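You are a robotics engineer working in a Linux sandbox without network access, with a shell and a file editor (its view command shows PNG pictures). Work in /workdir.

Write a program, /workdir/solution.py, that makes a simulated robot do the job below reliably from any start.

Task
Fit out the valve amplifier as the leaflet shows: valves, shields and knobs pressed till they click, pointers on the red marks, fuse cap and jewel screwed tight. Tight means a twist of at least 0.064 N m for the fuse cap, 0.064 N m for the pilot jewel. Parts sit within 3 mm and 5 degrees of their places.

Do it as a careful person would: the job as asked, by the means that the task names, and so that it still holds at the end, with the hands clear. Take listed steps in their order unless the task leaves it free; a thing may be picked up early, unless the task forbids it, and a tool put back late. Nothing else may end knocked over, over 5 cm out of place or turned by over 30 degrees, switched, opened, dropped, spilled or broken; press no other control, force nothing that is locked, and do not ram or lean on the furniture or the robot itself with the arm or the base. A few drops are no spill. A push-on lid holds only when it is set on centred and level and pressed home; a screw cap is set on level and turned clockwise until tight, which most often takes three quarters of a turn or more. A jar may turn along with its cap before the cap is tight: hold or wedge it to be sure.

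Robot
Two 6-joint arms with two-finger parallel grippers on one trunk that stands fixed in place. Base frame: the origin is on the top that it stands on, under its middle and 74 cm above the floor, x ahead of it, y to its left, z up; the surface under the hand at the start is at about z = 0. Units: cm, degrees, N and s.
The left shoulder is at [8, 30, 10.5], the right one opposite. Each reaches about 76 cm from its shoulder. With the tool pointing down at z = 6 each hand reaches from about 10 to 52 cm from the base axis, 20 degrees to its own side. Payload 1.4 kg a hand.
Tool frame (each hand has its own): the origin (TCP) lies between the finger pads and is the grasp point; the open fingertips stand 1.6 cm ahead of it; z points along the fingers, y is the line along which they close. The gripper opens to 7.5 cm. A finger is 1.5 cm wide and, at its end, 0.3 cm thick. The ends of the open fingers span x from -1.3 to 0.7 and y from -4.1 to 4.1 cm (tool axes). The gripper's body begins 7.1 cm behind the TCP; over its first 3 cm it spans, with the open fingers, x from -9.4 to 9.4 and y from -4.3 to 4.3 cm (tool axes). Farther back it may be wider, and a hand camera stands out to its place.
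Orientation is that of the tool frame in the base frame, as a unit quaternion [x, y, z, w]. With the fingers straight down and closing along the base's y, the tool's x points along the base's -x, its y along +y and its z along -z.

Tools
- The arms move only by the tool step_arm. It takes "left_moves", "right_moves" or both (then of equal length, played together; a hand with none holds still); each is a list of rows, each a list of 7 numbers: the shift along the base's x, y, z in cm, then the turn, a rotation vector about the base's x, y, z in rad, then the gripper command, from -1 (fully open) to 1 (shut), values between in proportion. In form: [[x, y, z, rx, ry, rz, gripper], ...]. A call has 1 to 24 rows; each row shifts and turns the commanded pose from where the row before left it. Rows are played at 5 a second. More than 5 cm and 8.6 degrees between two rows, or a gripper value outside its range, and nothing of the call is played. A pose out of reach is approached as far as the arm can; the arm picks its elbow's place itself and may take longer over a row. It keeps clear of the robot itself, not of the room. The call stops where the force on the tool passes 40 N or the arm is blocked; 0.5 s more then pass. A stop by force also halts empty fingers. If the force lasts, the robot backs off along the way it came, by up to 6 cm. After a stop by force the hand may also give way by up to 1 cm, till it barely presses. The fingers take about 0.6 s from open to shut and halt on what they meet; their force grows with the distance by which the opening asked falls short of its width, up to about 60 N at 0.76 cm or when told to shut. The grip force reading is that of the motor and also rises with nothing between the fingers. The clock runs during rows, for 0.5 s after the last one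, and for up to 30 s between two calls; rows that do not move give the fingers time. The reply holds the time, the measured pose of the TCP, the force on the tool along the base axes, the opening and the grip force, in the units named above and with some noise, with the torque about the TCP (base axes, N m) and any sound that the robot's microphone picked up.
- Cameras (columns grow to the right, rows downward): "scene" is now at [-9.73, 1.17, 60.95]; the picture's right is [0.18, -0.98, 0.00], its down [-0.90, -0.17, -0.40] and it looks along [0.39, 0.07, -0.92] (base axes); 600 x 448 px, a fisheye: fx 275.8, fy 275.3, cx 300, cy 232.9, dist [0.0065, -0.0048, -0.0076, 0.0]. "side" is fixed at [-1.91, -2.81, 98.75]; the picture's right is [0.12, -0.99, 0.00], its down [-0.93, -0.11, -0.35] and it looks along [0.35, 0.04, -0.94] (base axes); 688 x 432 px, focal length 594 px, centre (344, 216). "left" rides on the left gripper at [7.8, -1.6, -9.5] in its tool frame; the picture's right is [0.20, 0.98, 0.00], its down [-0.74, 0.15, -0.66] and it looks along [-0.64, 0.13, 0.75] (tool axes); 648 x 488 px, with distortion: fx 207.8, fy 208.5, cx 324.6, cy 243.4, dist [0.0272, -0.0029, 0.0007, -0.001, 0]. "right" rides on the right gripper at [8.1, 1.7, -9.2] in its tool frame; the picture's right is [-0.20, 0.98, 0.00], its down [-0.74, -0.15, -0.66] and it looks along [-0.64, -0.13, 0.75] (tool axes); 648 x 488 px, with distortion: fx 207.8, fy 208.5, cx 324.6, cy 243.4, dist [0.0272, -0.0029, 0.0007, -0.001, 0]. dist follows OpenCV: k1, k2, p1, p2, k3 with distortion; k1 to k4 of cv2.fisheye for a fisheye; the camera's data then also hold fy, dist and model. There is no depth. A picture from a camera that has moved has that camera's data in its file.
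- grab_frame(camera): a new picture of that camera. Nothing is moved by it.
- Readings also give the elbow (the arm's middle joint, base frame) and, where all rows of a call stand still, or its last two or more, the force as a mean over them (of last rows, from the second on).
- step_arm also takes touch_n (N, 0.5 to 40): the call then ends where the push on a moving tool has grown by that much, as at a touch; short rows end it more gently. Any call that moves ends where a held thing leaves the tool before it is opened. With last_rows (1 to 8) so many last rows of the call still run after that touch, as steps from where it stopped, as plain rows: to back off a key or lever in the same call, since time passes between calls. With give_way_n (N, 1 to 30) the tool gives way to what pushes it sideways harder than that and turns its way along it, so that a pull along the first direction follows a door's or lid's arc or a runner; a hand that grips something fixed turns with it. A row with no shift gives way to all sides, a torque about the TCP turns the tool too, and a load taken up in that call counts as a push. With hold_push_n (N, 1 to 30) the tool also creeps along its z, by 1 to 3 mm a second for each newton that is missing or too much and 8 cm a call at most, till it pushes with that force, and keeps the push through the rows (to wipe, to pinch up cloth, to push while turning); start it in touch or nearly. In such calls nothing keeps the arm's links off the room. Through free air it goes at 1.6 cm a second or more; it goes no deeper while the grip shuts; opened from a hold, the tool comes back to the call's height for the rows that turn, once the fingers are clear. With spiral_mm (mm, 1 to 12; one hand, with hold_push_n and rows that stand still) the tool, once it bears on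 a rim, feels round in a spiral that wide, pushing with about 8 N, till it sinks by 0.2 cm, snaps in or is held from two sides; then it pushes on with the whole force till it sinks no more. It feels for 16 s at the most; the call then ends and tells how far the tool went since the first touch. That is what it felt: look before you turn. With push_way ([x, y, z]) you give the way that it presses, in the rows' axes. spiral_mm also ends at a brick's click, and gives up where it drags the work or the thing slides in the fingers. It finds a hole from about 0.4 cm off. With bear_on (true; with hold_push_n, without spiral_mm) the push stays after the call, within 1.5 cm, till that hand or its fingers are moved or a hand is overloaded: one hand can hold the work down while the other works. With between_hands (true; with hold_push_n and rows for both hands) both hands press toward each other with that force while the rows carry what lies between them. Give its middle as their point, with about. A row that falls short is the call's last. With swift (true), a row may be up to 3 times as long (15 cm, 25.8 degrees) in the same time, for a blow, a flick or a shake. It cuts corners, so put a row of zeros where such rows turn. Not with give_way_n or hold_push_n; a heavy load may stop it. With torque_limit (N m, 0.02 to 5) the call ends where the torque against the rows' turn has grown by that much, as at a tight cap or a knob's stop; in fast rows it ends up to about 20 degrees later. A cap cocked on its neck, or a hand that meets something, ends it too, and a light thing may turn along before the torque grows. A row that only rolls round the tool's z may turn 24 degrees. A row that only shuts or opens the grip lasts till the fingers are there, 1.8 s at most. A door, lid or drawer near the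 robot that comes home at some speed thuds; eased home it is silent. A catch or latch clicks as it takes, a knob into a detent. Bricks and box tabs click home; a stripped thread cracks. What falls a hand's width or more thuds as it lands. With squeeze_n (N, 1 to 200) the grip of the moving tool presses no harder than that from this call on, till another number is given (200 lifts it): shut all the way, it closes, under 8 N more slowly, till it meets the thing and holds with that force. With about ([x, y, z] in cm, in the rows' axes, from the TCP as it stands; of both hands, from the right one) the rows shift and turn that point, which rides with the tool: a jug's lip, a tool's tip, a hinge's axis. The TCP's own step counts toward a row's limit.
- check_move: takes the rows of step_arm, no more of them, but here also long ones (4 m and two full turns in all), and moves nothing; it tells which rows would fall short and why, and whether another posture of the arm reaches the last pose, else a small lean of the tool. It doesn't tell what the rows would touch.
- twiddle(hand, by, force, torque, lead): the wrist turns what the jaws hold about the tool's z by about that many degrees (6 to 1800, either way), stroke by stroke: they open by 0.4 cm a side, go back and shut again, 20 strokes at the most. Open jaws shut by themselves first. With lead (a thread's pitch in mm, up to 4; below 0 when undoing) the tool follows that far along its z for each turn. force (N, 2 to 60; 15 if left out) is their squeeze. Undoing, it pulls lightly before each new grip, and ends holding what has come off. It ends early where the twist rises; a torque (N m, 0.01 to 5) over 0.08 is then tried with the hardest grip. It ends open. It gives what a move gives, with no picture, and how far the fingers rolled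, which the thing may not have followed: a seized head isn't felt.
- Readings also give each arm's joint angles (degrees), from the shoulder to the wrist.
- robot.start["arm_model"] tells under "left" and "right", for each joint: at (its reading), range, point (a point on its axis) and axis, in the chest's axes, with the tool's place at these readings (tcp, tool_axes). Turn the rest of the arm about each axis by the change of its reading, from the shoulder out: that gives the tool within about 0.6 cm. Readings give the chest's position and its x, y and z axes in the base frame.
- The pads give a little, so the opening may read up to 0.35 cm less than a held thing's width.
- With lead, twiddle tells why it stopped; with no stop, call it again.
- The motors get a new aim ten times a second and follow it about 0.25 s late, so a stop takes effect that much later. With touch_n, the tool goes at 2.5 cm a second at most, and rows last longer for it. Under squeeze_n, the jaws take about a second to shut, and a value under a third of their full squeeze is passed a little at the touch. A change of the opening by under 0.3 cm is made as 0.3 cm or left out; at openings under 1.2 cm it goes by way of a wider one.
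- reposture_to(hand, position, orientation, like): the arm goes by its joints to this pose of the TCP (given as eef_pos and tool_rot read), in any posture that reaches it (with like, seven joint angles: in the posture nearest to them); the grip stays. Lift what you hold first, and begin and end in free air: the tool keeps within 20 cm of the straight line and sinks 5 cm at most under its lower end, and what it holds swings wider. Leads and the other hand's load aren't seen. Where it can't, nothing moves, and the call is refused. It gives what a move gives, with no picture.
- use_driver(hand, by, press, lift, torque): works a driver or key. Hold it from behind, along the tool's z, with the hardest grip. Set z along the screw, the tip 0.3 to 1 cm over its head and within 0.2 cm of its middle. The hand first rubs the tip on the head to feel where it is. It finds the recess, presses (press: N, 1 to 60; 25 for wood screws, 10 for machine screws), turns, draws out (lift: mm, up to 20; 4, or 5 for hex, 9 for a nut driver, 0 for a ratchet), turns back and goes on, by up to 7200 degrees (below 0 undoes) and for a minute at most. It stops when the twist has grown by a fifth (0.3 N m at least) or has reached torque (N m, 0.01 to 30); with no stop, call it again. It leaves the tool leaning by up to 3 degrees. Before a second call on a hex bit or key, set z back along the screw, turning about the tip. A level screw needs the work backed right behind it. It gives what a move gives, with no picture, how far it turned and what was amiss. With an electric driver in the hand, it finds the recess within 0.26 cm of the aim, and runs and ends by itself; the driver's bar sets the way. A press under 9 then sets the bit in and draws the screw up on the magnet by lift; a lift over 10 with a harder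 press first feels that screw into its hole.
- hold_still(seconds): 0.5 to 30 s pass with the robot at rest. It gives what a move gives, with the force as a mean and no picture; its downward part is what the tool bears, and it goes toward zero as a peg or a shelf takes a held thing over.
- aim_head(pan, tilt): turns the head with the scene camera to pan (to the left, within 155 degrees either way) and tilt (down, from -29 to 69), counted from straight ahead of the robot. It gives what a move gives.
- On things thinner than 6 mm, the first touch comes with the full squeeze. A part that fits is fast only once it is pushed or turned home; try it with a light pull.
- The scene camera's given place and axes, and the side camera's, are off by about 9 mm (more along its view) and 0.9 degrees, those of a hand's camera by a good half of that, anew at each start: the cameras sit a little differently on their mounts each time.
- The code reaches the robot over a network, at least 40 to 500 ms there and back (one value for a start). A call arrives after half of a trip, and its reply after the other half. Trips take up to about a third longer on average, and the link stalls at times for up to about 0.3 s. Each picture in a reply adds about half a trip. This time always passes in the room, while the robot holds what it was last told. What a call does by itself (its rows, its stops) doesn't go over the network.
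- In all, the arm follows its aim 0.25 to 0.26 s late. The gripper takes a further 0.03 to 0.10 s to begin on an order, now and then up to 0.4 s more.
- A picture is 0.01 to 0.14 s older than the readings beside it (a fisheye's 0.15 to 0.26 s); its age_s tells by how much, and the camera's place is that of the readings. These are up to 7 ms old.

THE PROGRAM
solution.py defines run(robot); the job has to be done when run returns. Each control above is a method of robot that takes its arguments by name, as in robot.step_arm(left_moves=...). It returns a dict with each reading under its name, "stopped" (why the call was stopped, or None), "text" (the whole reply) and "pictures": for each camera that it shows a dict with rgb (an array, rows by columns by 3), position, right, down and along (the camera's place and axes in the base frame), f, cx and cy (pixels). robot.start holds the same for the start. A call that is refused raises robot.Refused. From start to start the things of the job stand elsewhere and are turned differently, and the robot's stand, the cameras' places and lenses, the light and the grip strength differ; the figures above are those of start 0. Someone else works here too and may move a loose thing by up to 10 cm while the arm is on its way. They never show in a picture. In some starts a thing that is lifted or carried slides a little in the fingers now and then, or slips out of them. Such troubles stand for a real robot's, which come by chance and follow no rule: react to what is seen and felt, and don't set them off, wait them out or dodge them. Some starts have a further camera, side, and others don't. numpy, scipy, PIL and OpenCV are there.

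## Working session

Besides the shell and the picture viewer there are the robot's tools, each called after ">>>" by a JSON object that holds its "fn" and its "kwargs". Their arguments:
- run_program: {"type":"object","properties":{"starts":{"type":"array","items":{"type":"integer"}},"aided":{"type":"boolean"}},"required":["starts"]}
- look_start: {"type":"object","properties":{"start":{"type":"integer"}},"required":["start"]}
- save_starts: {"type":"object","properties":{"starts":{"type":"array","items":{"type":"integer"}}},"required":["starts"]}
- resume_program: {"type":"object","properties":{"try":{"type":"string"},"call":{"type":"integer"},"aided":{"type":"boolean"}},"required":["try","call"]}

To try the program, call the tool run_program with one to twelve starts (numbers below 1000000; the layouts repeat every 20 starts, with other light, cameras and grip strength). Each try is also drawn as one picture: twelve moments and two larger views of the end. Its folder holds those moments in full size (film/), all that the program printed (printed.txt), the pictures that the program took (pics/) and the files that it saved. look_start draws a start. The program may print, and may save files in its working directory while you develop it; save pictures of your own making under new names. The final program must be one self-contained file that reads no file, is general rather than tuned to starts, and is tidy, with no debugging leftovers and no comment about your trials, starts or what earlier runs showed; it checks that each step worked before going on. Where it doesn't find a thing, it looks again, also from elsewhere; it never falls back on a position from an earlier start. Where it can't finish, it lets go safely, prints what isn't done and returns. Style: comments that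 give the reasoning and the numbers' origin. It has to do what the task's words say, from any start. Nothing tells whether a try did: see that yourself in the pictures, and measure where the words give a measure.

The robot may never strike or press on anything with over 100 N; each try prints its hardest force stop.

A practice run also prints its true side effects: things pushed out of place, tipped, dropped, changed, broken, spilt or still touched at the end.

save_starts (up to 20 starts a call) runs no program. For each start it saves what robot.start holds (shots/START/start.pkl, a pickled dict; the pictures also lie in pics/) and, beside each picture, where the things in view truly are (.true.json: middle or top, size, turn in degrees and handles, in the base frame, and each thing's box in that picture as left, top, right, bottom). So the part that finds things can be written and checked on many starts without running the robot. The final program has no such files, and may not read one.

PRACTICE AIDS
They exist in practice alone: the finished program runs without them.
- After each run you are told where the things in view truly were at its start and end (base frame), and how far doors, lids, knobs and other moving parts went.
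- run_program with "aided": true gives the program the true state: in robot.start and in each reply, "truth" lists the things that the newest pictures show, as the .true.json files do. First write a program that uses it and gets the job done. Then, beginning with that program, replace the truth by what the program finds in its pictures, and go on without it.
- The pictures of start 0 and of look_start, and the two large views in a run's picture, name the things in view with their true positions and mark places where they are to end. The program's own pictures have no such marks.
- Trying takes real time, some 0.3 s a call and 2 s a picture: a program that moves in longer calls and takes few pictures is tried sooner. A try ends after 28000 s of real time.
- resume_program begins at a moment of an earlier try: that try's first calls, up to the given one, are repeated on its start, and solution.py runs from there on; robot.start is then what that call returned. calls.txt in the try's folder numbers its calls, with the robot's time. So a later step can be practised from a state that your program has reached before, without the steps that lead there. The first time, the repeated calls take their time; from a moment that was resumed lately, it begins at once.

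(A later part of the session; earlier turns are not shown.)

```bash
cd /workdir && cat dev/x9.py; cat dev/dbg.py; ls runs/031_start0 runs/031_start9; wc runs/031_start*/out.txt
```

```text
def topple(job, part, way):
    hand=job.hands[1];p=part.frame[:3,3];d=yaw(way)[:,0];hand.opening=0.6
    def tool(s,z): return hand.leaned(pose(p+d*s+UP*z,pointing(15,0)))
    hand.travel(tool(-2.9,10));hand.look();hand.slide(tool(-2.9,6.5));hand.slide(tool(1.2,6.5),.5);hand.slide(tool(1.2,10))
CASES={(33.3, 2.1): (0, 25), (27.5, -2.6): (0, 155), (28.2, 1.7): (1, 50), (27.5, -3.0): (2, -45), (32.5, 7.0): (1, -140), (33.3, 1.5): (2, 145), (32.8, 5.4): (0, -50), (33.0, 1.6): (1, 180)}
def work(self):
    self.insist(self.prepare)
    c=np.array(self.robot.start['truth'][0]['centre'][:2]);i,way=min(CASES.items(),key=lambda kv:np.linalg.norm(c-kv[0]))[1]
    part=sorted([p for p in self.loose if p.kind is SHIELD],key=lambda p:-p.frame[1,3])[i];P('TOPPLE',i,way)
    with contextlib.suppress(Failed): topple(self,part,way)
    self.steps=self.steps[3:9]+self.steps[12:]
    for seat in OCTALS: self.obstacles.posts[seat]=(*seat,1.65,9.3)
    while self.steps[0][0] is not KNOB:
        kind, seat = self.steps[0]
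        self.insist(self.fit, kind, seat)
        del self.steps[0]
Job.work=work


import pickle, traceback, time
np.set_printoptions(precision=2,suppress=True,linewidth=200)
OUT=open('out.txt','w');LOG=[]
KINDS={'rectifier valve':RECTIFIER,'power valve':POWER,'preamp valve':PREAMP,'valve shield':SHIELD,'mains fuse':FUSE,'fuse cap':CAP,'pilot jewel':JEWEL,'pointer knob':KNOB}
NOM={'rectifier valve':[(2,24.5)],'power valve':[(8.5,24.5),(8.5,31)],'preamp valve':[(9,-23.5-5*k) for k in range(3)],'valve shield':[(1.5,-21.5-6.2*k) for k in range(3)]}
class D: clock=0;truth=None;T=None;n=0;job=None;reply=None;views=[];flex=False
def P(*a): __builtins__['print']('%5.0f'%D.clock,*a,file=OUT,flush=True) if isinstance(__builtins__,dict) else __builtins__.print('%5.0f'%D.clock,*a,file=OUT,flush=True)
def print(*a):
    import builtins;P('PRINT',*a);builtins.print(*a)
def true_chassis(truth):
    t=truth[0];c=np.array(t['centre'][:2]);a=t['yaw']+90;num=den=0
    for t in truth[1:]:
        if t['name'] not in NOM: continue
        p=(np.array(t['centre'][:2])-c)@yaw(a)[:2,:2];n=min(map(np.array,NOM[t['name']]),key=lambda n:np.linalg.norm(n-p))
        num+=n[0]*p[1]-n[1]*p[0];den+=n@n
    return pose([*c,PANEL_HEIGHT],yaw(a+np.degrees(num/(den or 1))))
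def things(truth):
    out=[]
    for t in (truth or []) if D.T is not None else []:
        if t['name'] in KINDS:
            k=KINDS[t['name']];p=carry(inverse(D.T),t['centre'])-UP*k.length/2;a=wrap(t['yaw']+90-heading_of(D.T))
            if k is KNOB: p=p-yaw(a)[:,0]*.2
            out.append((k,p,a,t['tilt']))
    return out
def nearest(kind,p):
    c=[t for t in things(D.truth) if t[0] is kind.becomes.becomes]
    return min(c,key=lambda t:np.linalg.norm(t[1]-p)) if c else None
class Spy:
    def __init__(s,r): s.r=r;s.start=r.start;s.Refused=r.Refused
    def __getattr__(s,n):
        def f(**k):
            D.n+=1
            try: r=getattr(s.r,n)(**k)
            except s.Refused as e: P('   ! refused',D.n,n,e);raise
            D.clock=r.get('clock',D.clock)
            if n=='grab_frame': D.truth=r.get('truth');D.pic=k['camera']
            else:
                D.reply=r;LOG.append(dict(what='call',n=D.n,name=n,clock=D.clock,**{x:r.get(x) for sd in('left','right') for x in(sd+'_eef_pos',sd+'_contact_force',sd+'_moment',sd+'_gripper_width')}))
            x=[l[:150] for l in r['text'].splitlines() if not l.startswith(('left_','right_','clock','chest','head','left joints','right joints','stops so far'))]
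            if x and (n!='grab_frame' or 'heard' in r['text']): P('   !',D.n,n,x)
            return r
        return f
def wrapm(cls,name):
    def deco(f):
        old=getattr(cls,name);setattr(cls,name,lambda self,*a,**k:f(old,self,*a,**k))
    return deco
@wrapm(Hand,'look')
def _(old,self):
    v=old(self);v.n=D.n;v.side=self.side;D.views=D.views[-4:]+[v]
    LOG.append(dict(what='view',n=D.n,side=self.side,given=v.given,frame=v.frame,marks=v.marks,fingers=v.fingers,truth=[(k.name,p,a,t) for k,p,a,t in things(D.truth)],posts=D.job.obstacles.table(()),clock=D.clock))
    return v
@wrapm(Hand,'arrive')
def _(old,self,path,*a,**k):
    n=D.n;old(self,path,*a,**k);P('    settle x%d'%(D.n-n),step_between(self.arm.forward(path[-1]),self.read)[:3],'lead',self.lead)
@wrapm(Hand,'press')
def _(old,h,goal,forces):
    r=old(h,goal,forces);P('    press %.0f'%forces[-1],(h.true()@h.held)[:3,3],np.array(D.reply[h.side+'_contact_force']),h.width,h.clicks)
    if D.flex and r and round(forces[-1]) in(14,20,26,32):
        c=h.calibration;saved=c.state.copy(),c.cover.copy(),dict(c.last_seen);before=h.true();rest=np.arange(51)[c.FIRST[h.side]:][c.REST]
        c.cover[rest,rest]+=np.r_[[.7]*3,[.05]*3]**2;v=h.look();after=h.true();c.state,c.cover,c.last_seen=saved
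        tip=(h.arm.forward(h.joints)@h.held)[:3,3];t=nearest(h.part.kind,(after@h.held)[:3,3])
        P('    flex',v.marks,step_between(before,after)*[1,1,1,57.3,57.3,57.3],t and t[1:])
        LOG.append(dict(what='flex',kind=h.part.kind.name,side=h.side,marks=v.marks,before=before,after=after,held=h.held,N=forces[-1],force=D.reply[h.side+'_contact_force'],Jtip=h.arm.jacobian(h.joints,tip),Jtool=h.arm.jacobian(h.joints,h.read[:3,3]),chassis=c.chassis(),clicks=h.clicks,sag=c.state[c.FIRST[h.side]:][c.SAG],truth=t and t[1:]))
    return r
def report(tag,job,views,kind,found,expected,score):
    t=nearest(kind,found[:3,3])
    P('  ',tag,D.n,'marks',[v.marks for v in views],'score',score,'at',found[:3,3],'moved',found[:3,3]-expected[:3,3],'tilt %.1f'%np.degrees(np.arccos(min(found[2,2],1))),'yaw %.1f'%heading_of(found),
      *(('| err',found[:3,3]-t[1],'tilt',t[3],'yaw %.1f'%t[2]) if t else ()))
    LOG.append(dict(what=tag,views=[v.n for v in views],kind=kind.name,found=found,expected=expected,score=score,truth=t and t[1:],hands=[(h.side,h.true(),h.held,h.width) for h in job.hands]))
@wrapm(Job,'sight')
def _(old,self,views,part,*a):
    f,s=old(self,views,part,*a);report('sight' if len(views)==1 else 'check',self,views,part.kind,f,part.frame,round(float(s),2));return f,s
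@wrapm(Job,'measure')
def _(old,self,hand,seat):
    held=hand.held;r=old(self,hand,seat);k=hand.part.kind;f=hand.true()@hand.held;hide=self.hiding(k,np.array(seat))
    report('measure',self,D.views[-2:],k,f,hand.true()@held,np.r_[[k.shape.score([v],f[None],hide)[0] for v in D.views[-2:]],SLIPS[hand.belief.argmax()]*[1,1,57.3]]);return r
@wrapm(Job,'grasp')
def _(old,self,part,hand,kind,tilt,twist,heading,wary):
    P(' grasp',hand.side,tilt,round(heading),'SPARE %d'%twist if kind.becomes is not kind else '',part.frame[:3,3]);r=old(self,part,hand,kind,tilt,twist,heading,wary);P(' grasped',r,D.n,hand.width)
    if r: LOG.append(dict(what='grasped',kind=part.kind.name,n=D.n,truth=None,hands=[(h.side,h.true(),h.held,h.width) for h in self.hands]))
    return r
@wrapm(Job,'has_left')
def _(old,self,view,part):
    r=old(self,view,part)
    if r: t=nearest(part.kind,part.frame[:3,3]);P('  has left',view.n,part.kind.name,part.frame[:3,3],t and t[1])
    return r
@wrapm(Job,'adopt')
def _(old,self,finds):
    old(self,finds);seen={};D.views=D.views[-(5 if any(f.frame[2,3]<-6 for f in finds) else 3):]
    for l in LOG[-19:]:
        if l['what']=='view' and l['n'] in [v.n for v in D.views]:
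            for t in l['truth']: seen[t[0],tuple(t[1].round())]=t
    LOG.append(dict(what='survey',views=[v.n for v in D.views],truth=list(seen.values()),finds=[(f.kind.name,f.frame,f.score,f in self.loose) for f in finds]))
    P('survey',D.n,[v.marks for v in D.views],'; '.join('%s%s %s %.2f'%('' if f in self.loose else '~',('FALLEN%d'%heading_of(f.frame) if f.kind is FALLEN else f.kind.name.replace('valve','').strip()),f.frame[:2,3].round(1),f.score) for f in sorted(finds,key=lambda f:-f.score) if f in self.loose or f.score>.42))
@wrapm(Job,'fit')
def _(old,self,kind,seat):
    P('==',kind.name,seat,'call',D.n,'cpu %.0f'%time.process_time());return old(self,kind,seat)
@wrapm(Job,'tighten')
def _(old,self,kind,seat):
    P('== tighten',D.n);n=len(LOG)
    try: old(self,kind,seat)
    finally:
        h=self.hands[seat[1]<0];P('   mz',np.array([l[h.side+'_moment'][2] for l in LOG[n:] if l['what']=='call' and abs(l[h.side+'_gripper_width']-2)<.3][1::2]))
        if D.T is not None: h.look();t=nearest(kind,np.array([*seat,0]));P('   after',t and t[1:])
@wrapm(Job,'set_down')
def _(old,self,hand,spot):
    P(' set_down',D.n,spot[:3,3],round(heading_of(spot)));old(self,hand,spot)
@wrapm(Job,'recover')
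def _(old,self):
    P(' recover',D.n,[(h.true()[:3,3],h.width) for h in self.hands])
    if D.T is not None:
        for cam in('left','right','scene'):
            self.robot.grab_frame(camera=cam);P('   truth',cam,[(k.name,p,round(a),t) for k,p,a,t in things(D.truth) if t>3 or k is self.steps[0][0]] if self.steps else '')
    old(self)
@wrapm(Job,'__init__')
def _(old,self,robot):
    if 'truth' in robot.start: D.T=true_chassis(robot.start['truth'])
    old(self,Spy(robot));D.job=self
_run=run
def run(robot):
    try: _run(robot)
    except Exception: P(traceback.format_exc());raise
    finally: P('END',D.n,'cpu %.0f'%time.process_time());pickle.dump(LOG,open('log.pkl','wb'))
runs/031_start0:
calls.txt
film
film.png
log.pkl
out.txt
pics
printed.txt
solution.py

runs/031_start9:
calls.txt
film
film.png
log.pkl
out.txt
pics
printed.txt
solution.py
   154   2878  15919 runs/031_start0/out.txt
   120   2204  11764 runs/031_start11/out.txt
   146   2700  14377 runs/031_start12/out.txt
   135   2491  13230 runs/031_start2/out.txt
   161   3350  18268 runs/031_start5/out.txt
   143   2586  13738 runs/031_start7/out.txt
   145   2768  14794 runs/031_start8/out.txt
   235   4712  25400 runs/031_start9/out.txt
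  1239  23689 127490 total
```

```bash
cd /workdir && cat dev/p4_motion.py
```

```text
# ---------------------------------------------------------------------------------------------
# Moving a hand
# ---------------------------------------------------------------------------------------------

WIDE_OPEN = 7.5
MAST = np.array([[0, 0, z, 3.5] for z in range(0, 50, 4)])  # balls (x, y, z, radius), base frame
# The same in the tool frame, round the palm, its far side, the camera, the fingers and their tips.
HAND_BALLS = [(0, 0, -8.5, 6.5), (-6, 0, -7.5, 5.5), (8, 0, -10, 3.5),
              (-1.5, 0, -3, 5), (0, 0, 0, 4)]
STIFFNESS = np.array([80, 80, 80, 10, 10, 10.0])  # N m/rad: force reading against joint lag


@functools.cache
def hand_points(width):
    """Points on the fingers, the palm and the camera, in the tool frame."""
    points = []
    for z in (1.6, 0.8, 0, -1, -2, -3, -4.3, -5.3, -7):
        thick = np.interp(-z, [-1.6, 0, 7], [0.3, 0.45, 2.0])
        for x in np.linspace(0.75, finger_flare(z), 3 + int(-finger_flare(z) / 1.3)):
            points += [[x, side * (width / 2 + out), z] for side in (-1, 1) for out in (0, thick)]
    palm = itertools.product((-9.4, -6, -3, 0, 3.5), (-4.3, -2, 0, 2, 4.3), (-7.1, -11))
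    camera = [[x, y, z] for x, z in ((7.8, -8.3), (6, -10), (10, -10.5)) for y in (-3.2, 0, 3.2)]
    return np.array([*points, *palm, *camera])


class Obstacles:
    """What a hand must keep clear of, in the chassis frame: fixed blocks and upright posts."""

    # (middle x, middle y, half length, half width, top): the body, the two transformers, the
    # leaflet with the shelves behind, and the mat.
    BLOCKS = np.array([[0, 0, 8.5, 16, 0], [5.3, 12, 3.1, 2.9, 5.2], [5.3, -12, 3.1, 2.9, 5.2],
                       [26, 0, 10, 60, 8], [0, 0, 60, 60, MAT_Z]])

    def __init__(self):
        self.posts = {}  # (x, y, radius, top) of each loose part and each seat

    def table(self, skip):
        return np.reshape([post for key, post in self.posts.items() if key not in skip], (-1, 4))

    def gap(self, points, skip=()):
        """The least distance from the points to anything; below 0 where one is inside."""
        level, blocks, posts = points[:, None, :2], self.BLOCKS, self.table(skip)
        aside = np.hstack([(np.abs(level - blocks[:, :2]) - blocks[:, 2:4]).max(-1),
                           np.linalg.norm(level - posts[:, :2], axis=-1) - posts[:, 2]])
        above = points[:, 2:] - np.r_[blocks[:, 4], posts[:, 3]]
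        inside = np.minimum(np.maximum(aside, above), 0)
        return (np.hypot(np.maximum(aside, 0), np.maximum(above, 0)) + inside).min()

    def hide(self, points, eye, skip=()):
        """Which points a post or a transformer hides from the eye."""
        hidden = np.zeros(points.shape[:-1], bool)
        ray = eye - points
        run = np.linalg.norm(ray[..., :2], axis=-1)
        for x, y, radius, top in [*self.table(skip), *self.BLOCKS[1:3, [0, 1, 2, 4]]]:
            to_post = [x, y] - points[..., :2]
            along = (to_post * ray[..., :2]).sum(-1) / run
            half_chord = radius ** 2 - (to_post ** 2).sum(-1) + along ** 2
            entry = np.maximum(along - np.sqrt(np.abs(half_chord)), 0)
            height = points[..., 2] + ray[..., 2] * entry / run
            hidden |= (half_chord > 0) & (along > 0) & (height < top)
        return hidden


class Hand:
    """One arm with its gripper and its camera.

    Goals are true poses of the tool in the chassis frame; `command` and `read` are in the base
    frame, as the motors count.
    """

    def __init__(self, robot, side, calibration, obstacles):
        self.robot, self.side = robot, side
        self.calibration, self.obstacles = calibration, obstacles
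        self.sign = 1 if side == "left" else -1
        self.arm = calibration.arms[side]
        self.other = None  # the other hand
        self.stopped = None  # why the last call was stopped
        self.opening = WIDE_OPEN
        self.part, self.held = None, None  # what the jaws hold, and its pose in the tool frame
        self.grasped, self.belief = None, None  # that pose at the grasp, and a score for each slip
        self.lead = np.zeros(6)  # degrees by which the joints are sent past their goal
        self.keep_off = 7.2  # cm from its foot's axis: the robot's own 6.5, and the readings' error
        self.berth = 0.0  # cm that it keeps from the other arm beyond the outline
        self.clicks = 0  # how many have been heard in this hand's calls
        self.note(robot.start)
        self.command = self.read

    def note(self, reply):
        """Takes over a reply's readings. The pose is finer than the joint angles' 0.1 degrees."""
        self.read = read_pose(reply, self.side)
        self.angles = [float(angle) for angle in reply[self.side + "_joint angles"]]
        coarse = np.array(self.angles)[Arm.JOINTS]
        fine = self.arm.solve(self.read, coarse)
        self.joints = coarse if fine is None else fine
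        self.width = reply[self.side + "_gripper_width"]

    def call(self, control, **arguments):
        """Calls one of the robot's controls and listens for a click."""
        try:
            reply = control(**arguments)
        except self.robot.Refused as refusal:
            raise Failed(f"the robot refused a call: {refusal}") from None
        self.clicks += bool(re.search("heard:.*(snap|click)", reply["text"]))
        return reply

    def step(self, rows, **options):
        reply = self.call(self.robot.step_arm, **{self.side + "_moves": rows}, **options)
        self.note(reply)
        self.other.note(reply)
        fell_short = re.search("out of reach.*", reply["text"])
        self.stopped = reply["stopped"] or (fell_short and fell_short[0])

    def relax(self):
        """Commands the pose that the tool has.

        After a stop or a search the robot has changed the command by an unknown amount, and only
        reposture_to takes an absolute one.
        """
        self.command = self.read
        place, quaternion = self.read[:3, 3], Rotation.from_matrix(self.read[:3, :3]).as_quat()
        self.note(self.call(self.robot.reposture_to, hand=self.side, position=place.tolist(),
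                            orientation=quaternion.tolist(), like=self.angles))

    def holds(self, kind):
        """Whether the shut jaws stand at such a part's width; the pads give by up to 3.5 mm."""
        return abs(self.width - kind.width) < 0.35

    def has_lost_part(self):
        """The jaws go on squeezing, so they shut once a part has slipped out."""
        return self.part is not None and self.width < 0.5 * self.part.kind.width

    def true(self):
        """Where the tool truly is."""
        return self.calibration.tool(self.side, self.read, self.joints)

    def joints_for(self, goal):
        """The joint readings at which the tool truly is at the goal, or None."""
        read, joints = self.calibration.chassis() @ goal, self.joints
        for _ in range(3):
            joints = self.arm.solve(read, joints)
            if joints is None:
                return None
            read = read @ inverse(self.calibration.tool(self.side, read, joints)) @ goal
        return self.arm.solve(read, joints)

    def outward(self, place):
        """The heading from the arm's foot to a place."""
        way = place - carry(inverse(self.calibration.chassis()), self.arm.foot)
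        return np.degrees(np.arctan2(way[1], way[0]))

    def need_joints(self, goal):
        joints = self.joints_for(goal)
        if self.arm.room(joints) < 0:
            raise Failed(f"the {self.side} arm can't reach {goal[:3, 3].round(1)}")
        return joints

    def leaned(self, goal):
        """The goal, tilted about the jaws' line as far as the wrist needs that high up."""
        for lean in np.radians(range(0, 33, 4)):
            leaned = goal @ pose(np.zeros(3), turn([0, -lean, 0]))
            if self.arm.room(self.joints_for(leaned)) > 1.5:
                return leaned
        return goal

    def look(self):
        """A new picture from this hand's camera, placed in the chassis frame."""
        picture = self.call(self.robot.grab_frame, camera=self.side)["pictures"][self.side]
        view = self.calibration.place(View(picture), self.side, self.joints)
        self.read = view.given @ inverse(self.calibration.seats[self.side])
        view.fingers = [(hand.true(), hand.width) for hand in (self, self.other)]
        return view

    def jaws(self):
        """The gripper command for the wanted opening."""
        return float(np.clip(1 - 2 * self.opening / WIDE_OPEN, -1, 1))

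    def play(self, poses, **options):
        """Commands the poses one a row. True if all were played as asked.

        The robot takes 24 rows a call, of 5 cm and 0.15 rad at most; longer ones are split.
        """
        rows = []
        for before, after in itertools.pairwise([self.command, *poses]):
            step = step_between(before, after)
            count = int(max(np.linalg.norm(step[:3]) / 4.5, np.linalg.norm(step[3:]) / 0.14)) + 1
            rows += [[*map(float, step / count), self.jaws()]] * count
        for first in range(0, len(rows), 24):
            chunk = rows[first:first + 24]
            self.step(chunk, **options)
            for row in chunk:
                self.command = nudged(self.command, np.array(row[:6]))
            if self.stopped:
                self.relax()
            if self.has_lost_part():
                raise Failed(f"the {self.part.kind.name} slipped out of the fingers")
            if self.stopped:
                return False
        return True

    def play_joints(self, path, **options):
        low, high = self.arm.low + 0.3, self.arm.high - 0.3
        poses = [self.arm.forward(np.clip(joints + self.lead, low, high)) for joints in path]
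        return self.play(poses, **options)

    def move(self, path):
        """Goes along a path of joint angles on which nothing should stop it.

        Where the robot holds it back from the other arm or its own foot, later plans keep wider.
        """
        if not self.play_joints(path):
            if "other arm" in self.stopped:
                self.berth += 2
            elif "out of reach" in self.stopped:
                self.keep_off += 0.5
            raise Failed(f"the {self.side} arm was stopped: {self.stopped}")

    def grip(self, opening, squeeze=None):
        """Opens or shuts the jaws; three still rows give them their 0.6 s."""
        self.opening = opening
        self.play([self.command] * 3, **({} if squeeze is None else {"squeeze_n": squeeze}))

    def slide(self, goal, pace=0.6):
        """A straight move at `pace` cm a row."""
        start = self.arm.forward(self.arm.solve(self.command, self.joints) - self.lead)
        step = step_between(start, self.arm.forward(self.need_joints(goal)))
        count = int(max(np.linalg.norm(step[:3]), 20 * np.linalg.norm(step[3:])) / pace) + 1
        path = [self.joints]
        for share in np.linspace(0, 1, count + 1)[1:]:
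            joints = self.arm.solve(nudged(start, step * share), path[-1])
            path.append(path[-1] if joints is None else joints)
        self.move(path[1:] + path[-1:])

    def arrive(self, path, within, tries):
        """Goes along a path of joint angles in free air till it stops `within` cm of its end.

        Friction holds each joint about half a degree (3 mm at the tool) behind its command, and
        it sticks on small corrections. So the whole way is gone again, led by what was missing.
        """
        tip = self.arm.forward(path[-1]) @ (np.eye(4) if self.held is None else self.held)
        for tries_left in reversed(range(tries)):
            self.move(path)
            lag = path[-1] - self.joints
            miss = self.arm.jacobian(path[-1], tip[:3, 3])[:3] @ np.radians(lag)
            if np.linalg.norm(miss * [1, 1, 0.5]) < within or not tries_left:
                return
            self.lead = np.clip(self.lead + 0.8 * lag, -2.5, 2.5)

    def settle(self, goal, within, tries=3):
        """Comes to rest at the goal, ready to go on down.

        Each joint backs off by over twice its friction and comes in the way that it will go on;
        a joint that the way down hardly moves always comes in from the same side.
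        """
        wanted = self.need_joints(goal)
        slope = self.arm.jacobian(wanted, self.arm.forward(wanted)[:3, 3])
        way = np.degrees(np.linalg.solve(slope, np.r_[-1.2 * UP, 0, 0, 0]))
        back = np.where(way < -0.2, -1, 1) * np.maximum(np.abs(way), 1.8)
        self.arrive(wanted - np.outer([1, 1, 0.7, 0.4, 0.15, 0, 0], back), within, tries)

    def press(self, goal, forces):
        """Keeps the tool at the goal while the held part is pressed down, one force (N) a row.

        The wrist is eight times softer than the arm, so a command straight below would fold it
        and push sideways; each joint is led by just the torque that it has to bear.
        """
        joints = self.need_joints(goal)
        tip = (self.arm.forward(joints) @ self.held)[:3, 3]
        per_newton = np.degrees(self.arm.jacobian(joints, tip)[:3].T @ -UP / 100 / STIFFNESS)
        return self.play_joints(joints + np.outer(forces, per_newton))

    def feel_in(self):
        """Lets the robot feel round in a spiral of 3 mm, where the held part bears on a rim."""
        self.step([[0.0] * 6 + [self.jaws()]], hold_push_n=4, spiral_mm=3, push_way=[0, 0, -1])
        self.relax()

    def outline(self, joints):
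        """Balls (x, y, z, radius) round the forearm, the wrist with its motor, and the hand."""
        tool, points, axes = self.arm.chain(joints)
        motor = points[4] + (points[4] - points[5]) @ axes[4] * axes[4] / 2
        arm = [[*point, 4.8] for point in np.linspace(points[2], points[3], 6)]
        hand = [[*carry(tool, ball[:3]), ball[3]] for ball in HAND_BALLS]
        return np.array([*arm, [*motor, 5.8], [*points[5], 5], *hand])

    def apart(self, joints, others=None):
        """The gap to the head's mast and to the other arm, as it is or at the joints `others`."""
        others = self.other.joints if others is None else others
        mine, theirs = self.outline(joints), np.vstack([MAST, self.other.outline(others)])
        distances = np.linalg.norm(mine[:, None, :3] - theirs[:, :3], axis=-1)
        berths = np.where(np.arange(len(theirs)) < len(MAST), 0, self.berth + self.other.berth)
        return (distances - mine[:, 3:] - theirs[:, 3] - berths).min()

    def gap(self, points, skip=()):
        """The least distance from points of this hand to the obstacles and to its own foot."""
        from_foot = carry(self.calibration.chassis(), points) - self.arm.foot * [1, 1, 0]
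        from_foot[:, 2] = np.maximum(from_foot[:, 2] - 10.5, 0)  # up to the shoulder
        own = np.linalg.norm(from_foot, axis=1).min() - self.keep_off
        return min(own, self.obstacles.gap(points, skip))

    def clearance(self, joints):
        """The gap round the hand and its load on a journey; the racks' top counts as the floor."""
        tool = self.calibration.tool(self.side, self.arm.forward(joints), joints)
        points = carry(tool, hand_points(round(max(self.width, self.opening), 1)))
        if self.part:
            points = np.vstack([points, carry(tool @ self.held, self.part.kind.becomes.hull())])
        return min(self.gap(points), points[:, 2].min() - RACK_Z)

    def path_through(self, stations):
        """Rows of joint angles through the stations, about 1.8 cm or 6 degrees apart."""
        path = []
        for first, second in itertools.pairwise(stations):
            step = step_between(self.arm.forward(first), self.arm.forward(second))
            count = int(max(np.linalg.norm(step[:3]) / 1.8, np.abs(second - first).max() / 6)) + 1
            path += list(np.linspace(first, second, count + 1)[1:]) + [second]
        return path

    def lifted(self, joints, height, back):
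        """Joints for the tool higher up and nearer; it leans forward as far as the wrist needs."""
        tool = self.arm.forward(joints)
        out = (tool[:3, 3] - self.arm.foot) * [1, 1, 0]
        outward = unit(out)
        back = min(back, np.linalg.norm(out) - 22)  # any nearer, the camera meets the shoulder
        for lean in np.radians([0, 8, 16, 24, 32, 45]):
            step = np.r_[UP * height - outward * back, np.cross(outward, UP) * lean]
            found = self.arm.solve(nudged(tool, step), joints)
            if self.arm.room(found) > 1.5:
                return found
        return None

    def way_to(self, end):
        """The lowest arch to these joints that keeps 1.5 cm clear, or as much as its ends do.

        Failing that, the best one that falls short of it by under 5 mm, or None.
        """
        start = self.joints
        ends = [(self.arm.forward(joints)[:3, 3], self.clearance(joints))
                for joints in (start, end)]
        apart = min(2.0, self.apart(start), self.apart(end))

        def shortfall(joints):
            place = self.arm.forward(joints)[:3, 3]
            wanted = min([1.5] + [0.8 * gap + 0.1 * np.linalg.norm(place - at) for at, gap in ends])
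            return max(wanted - self.clearance(joints), apart - self.apart(joints) - 0.5)

        best, best_path = 0.5, None
        lowest = min(at[2] for at, _ in ends)
        for over, back in [(None, 0), *itertools.product((2, 4, 6, 9, 12, 16, 20), (0, 4, 9))]:
            stations = [start, end]
            if over:
                stations[1:1] = [self.lifted(joints, max(lowest + over - at[2], 1), back)
                                 for joints, (at, _) in zip((start, end), ends)]
            if any(joints is None for joints in stations):
                continue
            path, worst = self.path_through(stations), 0
            for joints in path:
                worst = max(worst, shortfall(joints))
                if worst >= best:
                    break
            if worst < best:
                best, best_path = worst, path
            if best <= 0:
                break
        return best_path

    def travel(self, goal, make_room=True):
        """Goes to the goal through free air; the other hand steps back if it is in the way."""
        end = self.need_joints(goal)
        path = self.way_to(end) if self.apart(end) > 2 or not make_room else None
        if path is None and make_room:
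            self.other.step_back(end)
            path = self.way_to(end)
        if path is None:
            raise Failed(f"the {self.side} arm has no clear way to {goal[:3, 3].round(1)}")
        self.move(path)

    def aimed(self, place, tilt, heading):
        """A pose for the left hand, mirrored for the right; it tilts and turns to suit the arm."""
        for more in (0, 8, 16, 24, 32):
            axes = pointing(tilt + more, self.sign * heading * (1 - more / 40))
            goal = pose(np.multiply(place, [1, self.sign, 1]), axes)
            if self.arm.room(self.joints_for(goal)) > 3:
                break
        return goal

    def step_back(self, others=None):
        """Goes to its own side, 10 cm beside the chassis and well over the tallest loose part.

        It goes farther out till it is 4 cm from the other arm, as it is or at the joints `others`.
        """
        for aside in range(26, 47, 4):
            goal = self.aimed([-1, aside, 9], 25, 0)
            if self.apart(self.need_joints(goal), others) > 4:
                break
        self.travel(goal, make_room=False)
```

```bash
cd /workdir && grep -v "settle x\|press " runs/031_start0/out.txt | cut -c1-260 | tail -60
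```

```text
  373  grasped True 175 2.88
  393    measure 183 marks [32, 21] score [0.75 0.61 0.1  0.   0.  ] at [-0.33  5.77  6.2 ] moved [0.11 0.01 0.03] tilt 0.8 yaw 16.2 | err [-0.03 -0.13 -0.06] tilt 1 yaw 6.0
  403    measure 188 marks [30, 22] score [0.79 0.59 0.1  0.   0.  ] at [-0.32  5.84  5.66] moved [ 0.  0. -0.] tilt 0.2 yaw 16.2 | err [ 0.08 -0.05  0.01] tilt 0 yaw 6.0
  419    ! 197 step_arm ['heard: snap']
  425    check 202 marks [30, 25] score 0.72 at [-0.4   5.81 -0.01] moved [-0.    0.01 -0.01] tilt 0.0 yaw -0.0 | err [-0.    0.02  0.04] tilt 0 yaw 5.0
  425 == valve shield (-0.4, 0.0) call 202 cpu 84
  425  grasp right 35 -3  [  1.61 -33.85  -5.4 ]
  435    sight 205 marks [0] score 0.75 at [  1.73 -33.78  -5.49] moved [ 0.12  0.07 -0.09] tilt 0.0 yaw -2.8 | err [ 0.25  0.1  -0.05] tilt 0 yaw -0.0
  442    sight 209 marks [0] score 0.77 at [  1.7  -33.79  -5.5 ] moved [-0.03 -0.01 -0.01] tilt 0.0 yaw -2.8 | err [ 0.23  0.08 -0.06] tilt 0 yaw -0.0
  450  grasped True 212 2.93
  464    measure 219 marks [16, 24] score [0.83 0.76 0.   0.   0.  ] at [-0.51  0.02  6.26] moved [ 0.   -0.03  0.03] tilt 0.6 yaw 1.5 | err [-0.01 -0.07  0.  ] tilt 0 yaw 4.0
  474    measure 224 marks [18, 26] score [0.79 0.77 0.   0.   0.  ] at [-0.31  0.    5.57] moved [ 0.    0.01 -0.  ] tilt 0.2 yaw 1.8 | err [-0.01  0.01  0.01] tilt 0 yaw 5.0
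  486    ! 230 step_arm ['heard: snap']
  492    check 235 marks [16, 30] score 0.66 at [-0.4   0.01 -0.02] moved [-0.    0.01 -0.02] tilt 0.0 yaw 0.0 | err [-0.    0.01  0.03] tilt 0 yaw 5.0
  492 == valve shield (-0.4, -5.8) call 235 cpu 92
  511 survey 245 [0, 7, 10, 0, 0] pointer knob [ -5.6 -21.2] 0.78; pointer knob [ -5.6 -33.6] 0.74; pointer knob [ -5.6 -27.4] 0.70; FALLEN8 [  4.8 -17.9] 0.66; ~FALLEN8 [  5.7 -17.6] 0.54; ~pointer knob [ 10.5 -34.1] 0.44; ~FALLEN92 [ 10.6 -32.8] 0.43; ~point
  511  grasp right -20 8 SPARE -90 [  4.81 -17.89  -5.4 ]
  546    sight 247 marks [0] score 0.62 at [  4.73 -17.51  -5.36] moved [-0.08  0.38  0.04] tilt 0.0 yaw 8.1 | err [-0.07  0.31  1.49] tilt 90 yaw -172.0
  552    sight 250 marks [4] score 0.6 at [  4.8  -17.56  -5.32] moved [ 0.07 -0.05  0.03] tilt 0.0 yaw 13.1 | err [-0.    0.26  1.52] tilt 90 yaw -172.0
  558  grasped True 253 5.75
  558  set_down 253 [  1.59 -27.57  -5.47] 85
  570  grasp right -10 85 SPARE 0 [  1.59 -27.57  -5.47]
  578    sight 260 marks [17] score 0.6 at [  1.77 -27.88  -5.54] moved [ 0.18 -0.31 -0.08] tilt 0.0 yaw 83.4 | err [ 0.   -0.11  1.3 ] tilt 90 yaw -97.0
  582    sight 262 marks [18] score 0.69 at [  1.77 -27.83  -5.52] moved [-0.    0.05  0.02] tilt 0.0 yaw 83.3 | err [-0.   -0.06  1.32] tilt 90 yaw -97.0
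  590  grasped True 265 2.88
  590  set_down 265 [  1.77 -27.83  -5.52] 83
  590 PRINT Trying again: the right arm can't reach [  1.7 -28.4   0.9].
  590  recover 265 [(array([13.32, 10.45, 13.33]), 1.48), (array([  1.42, -27.92,  -1.36]), 2.88)]
  590    truth left [('valve shield', array([  1.37, -27.78,  -4.84]), -98, 91), ('valve shield', array([-0.4 ,  5.79, -0.04]), 5, 0), ('valve shield', array([-0.4 , -0.01, -0.04]), 5, 0)]
  590    truth right [('valve shield', array([  1.37, -27.78,  -4.84]), -98, 91), ('valve shield', array([-0.4 ,  5.79, -0.04]), 5, 0), ('valve shield', array([-0.4 , -0.01, -0.04]), 5, 0)]
  590    truth scene [('valve shield', array([  1.37, -27.78,  -4.84]), -98, 91), ('valve shield', array([-0.4 ,  5.79, -0.04]), 5, 0), ('valve shield', array([-0.4 , -0.01, -0.04]), 5, 0)]
  592 == valve shield (-0.4, -5.8) call 269 cpu 267
  592  set_down 269 [  1.77 -27.83  -5.52] 83
  592 PRINT Trying again: the right arm can't reach [  1.7 -28.4   0.9].
  592  recover 269 [(array([13.32, 10.45, 13.33]), 1.48), (array([  1.18, -28.06,   0.8 ]), 2.88)]
  592    truth left [('valve shield', array([  1.17, -27.88,  -2.64]), -98, 91), ('valve shield', array([-0.4 ,  5.79, -0.04]), 5, 0), ('valve shield', array([-0.4 , -0.01, -0.04]), 5, 0)]
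  592    truth right [('valve shield', array([  1.17, -27.88,  -2.64]), -98, 91), ('valve shield', array([-0.4 ,  5.79, -0.04]), 5, 0), ('valve shield', array([-0.4 , -0.01, -0.04]), 5, 0)]
  592    truth scene [('valve shield', array([  1.17, -27.88,  -2.64]), -98, 91), ('valve shield', array([-0.4 ,  5.79, -0.04]), 5, 0), ('valve shield', array([-0.4 , -0.01, -0.04]), 5, 0)]
  595 == valve shield (-0.4, -5.8) call 273 cpu 268
  595  set_down 273 [  1.77 -27.83  -5.52] 83
  595 PRINT Trying again: the right arm can't reach [  1.7 -28.4   0.9].
  595  recover 273 [(array([13.32, 10.45, 13.32]), 1.48), (array([  0.95, -28.15,   2.94]), 2.88)]
  595    truth left [('valve shield', array([  0.88, -27.99,  -0.54]), -99, 92), ('valve shield', array([-0.4 ,  5.79, -0.04]), 5, 0), ('valve shield', array([-0.4 , -0.01, -0.04]), 5, 0)]
  595    truth right [('valve shield', array([  0.98, -27.99,  -0.54]), -99, 92), ('valve shield', array([-0.4 ,  5.79, -0.04]), 5, 0), ('valve shield', array([-0.4 , -0.01, -0.04]), 5, 0)]
  595    truth scene [('valve shield', array([  0.98, -27.99,  -0.54]), -99, 92), ('valve shield', array([-0.4 ,  5.79, -0.04]), 5, 0), ('valve shield', array([-0.4 , -0.01, -0.04]), 5, 0)]
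  598 == valve shield (-0.4, -5.8) call 277 cpu 268
  598  set_down 277 [  1.77 -27.83  -5.52] 83
  598 PRINT Giving up: the right arm can't reach [  1.7 -28.4   0.9].
  598  recover 277 [(array([13.32, 10.45, 13.32]), 1.48), (array([  0.79, -28.2 ,   5.08]), 2.88)]
  598    truth left [('valve shield', array([  0.78, -28.09,   1.56]), -99, 92), ('valve shield', array([-0.4 ,  5.79, -0.04]), 5, 0), ('valve shield', array([-0.4 , -0.01, -0.04]), 5, 0)]
  598    truth right [('valve shield', array([  0.78, -28.09,   1.56]), -99, 92), ('valve shield', array([-0.4 ,  5.79, -0.04]), 5, 0), ('valve shield', array([-0.4 , -0.01, -0.04]), 5, 0)]
  598    truth scene [('valve shield', array([  0.78, -28.09,   1.56]), -99, 92), ('valve shield', array([-0.4 ,  5.79, -0.04]), 5, 0), ('valve shield', array([-0.4 , -0.01, -0.04]), 5, 0)]
  601  set_down 281 [  1.77 -27.83  -5.52] 83
  601  recover 281 [(array([13.32, 10.44, 13.32]), 1.48), (array([  0.77, -28.22,   7.4 ]), 2.88)]
  601    truth left [('valve shield', array([  0.68, -28.09,   3.96]), -100, 92), ('valve shield', array([-0.4 ,  5.79, -0.04]), 5, 0), ('valve shield', array([-0.4 , -0.01, -0.04]), 5, 0)]
  601    truth right [('valve shield', array([  0.68, -28.09,   3.96]), -100, 92), ('valve shield', array([-0.4 ,  5.79, -0.04]), 5, 0), ('valve shield', array([-0.4 , -0.01, -0.04]), 5, 0)]
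  601    truth scene [('valve shield', array([  0.68, -28.09,   3.96]), -100, 92), ('valve shield', array([-0.4 ,  5.79, -0.04]), 5, 0), ('valve shield', array([-0.4 , -0.01, -0.04]), 5, 0)]
  601  set_down 284 [  1.77 -27.83  -5.52] 83
  606 PRINT Not done: valve shield, pointer knob, pointer knob, pointer knob.
  606 END 285 cpu 269
```

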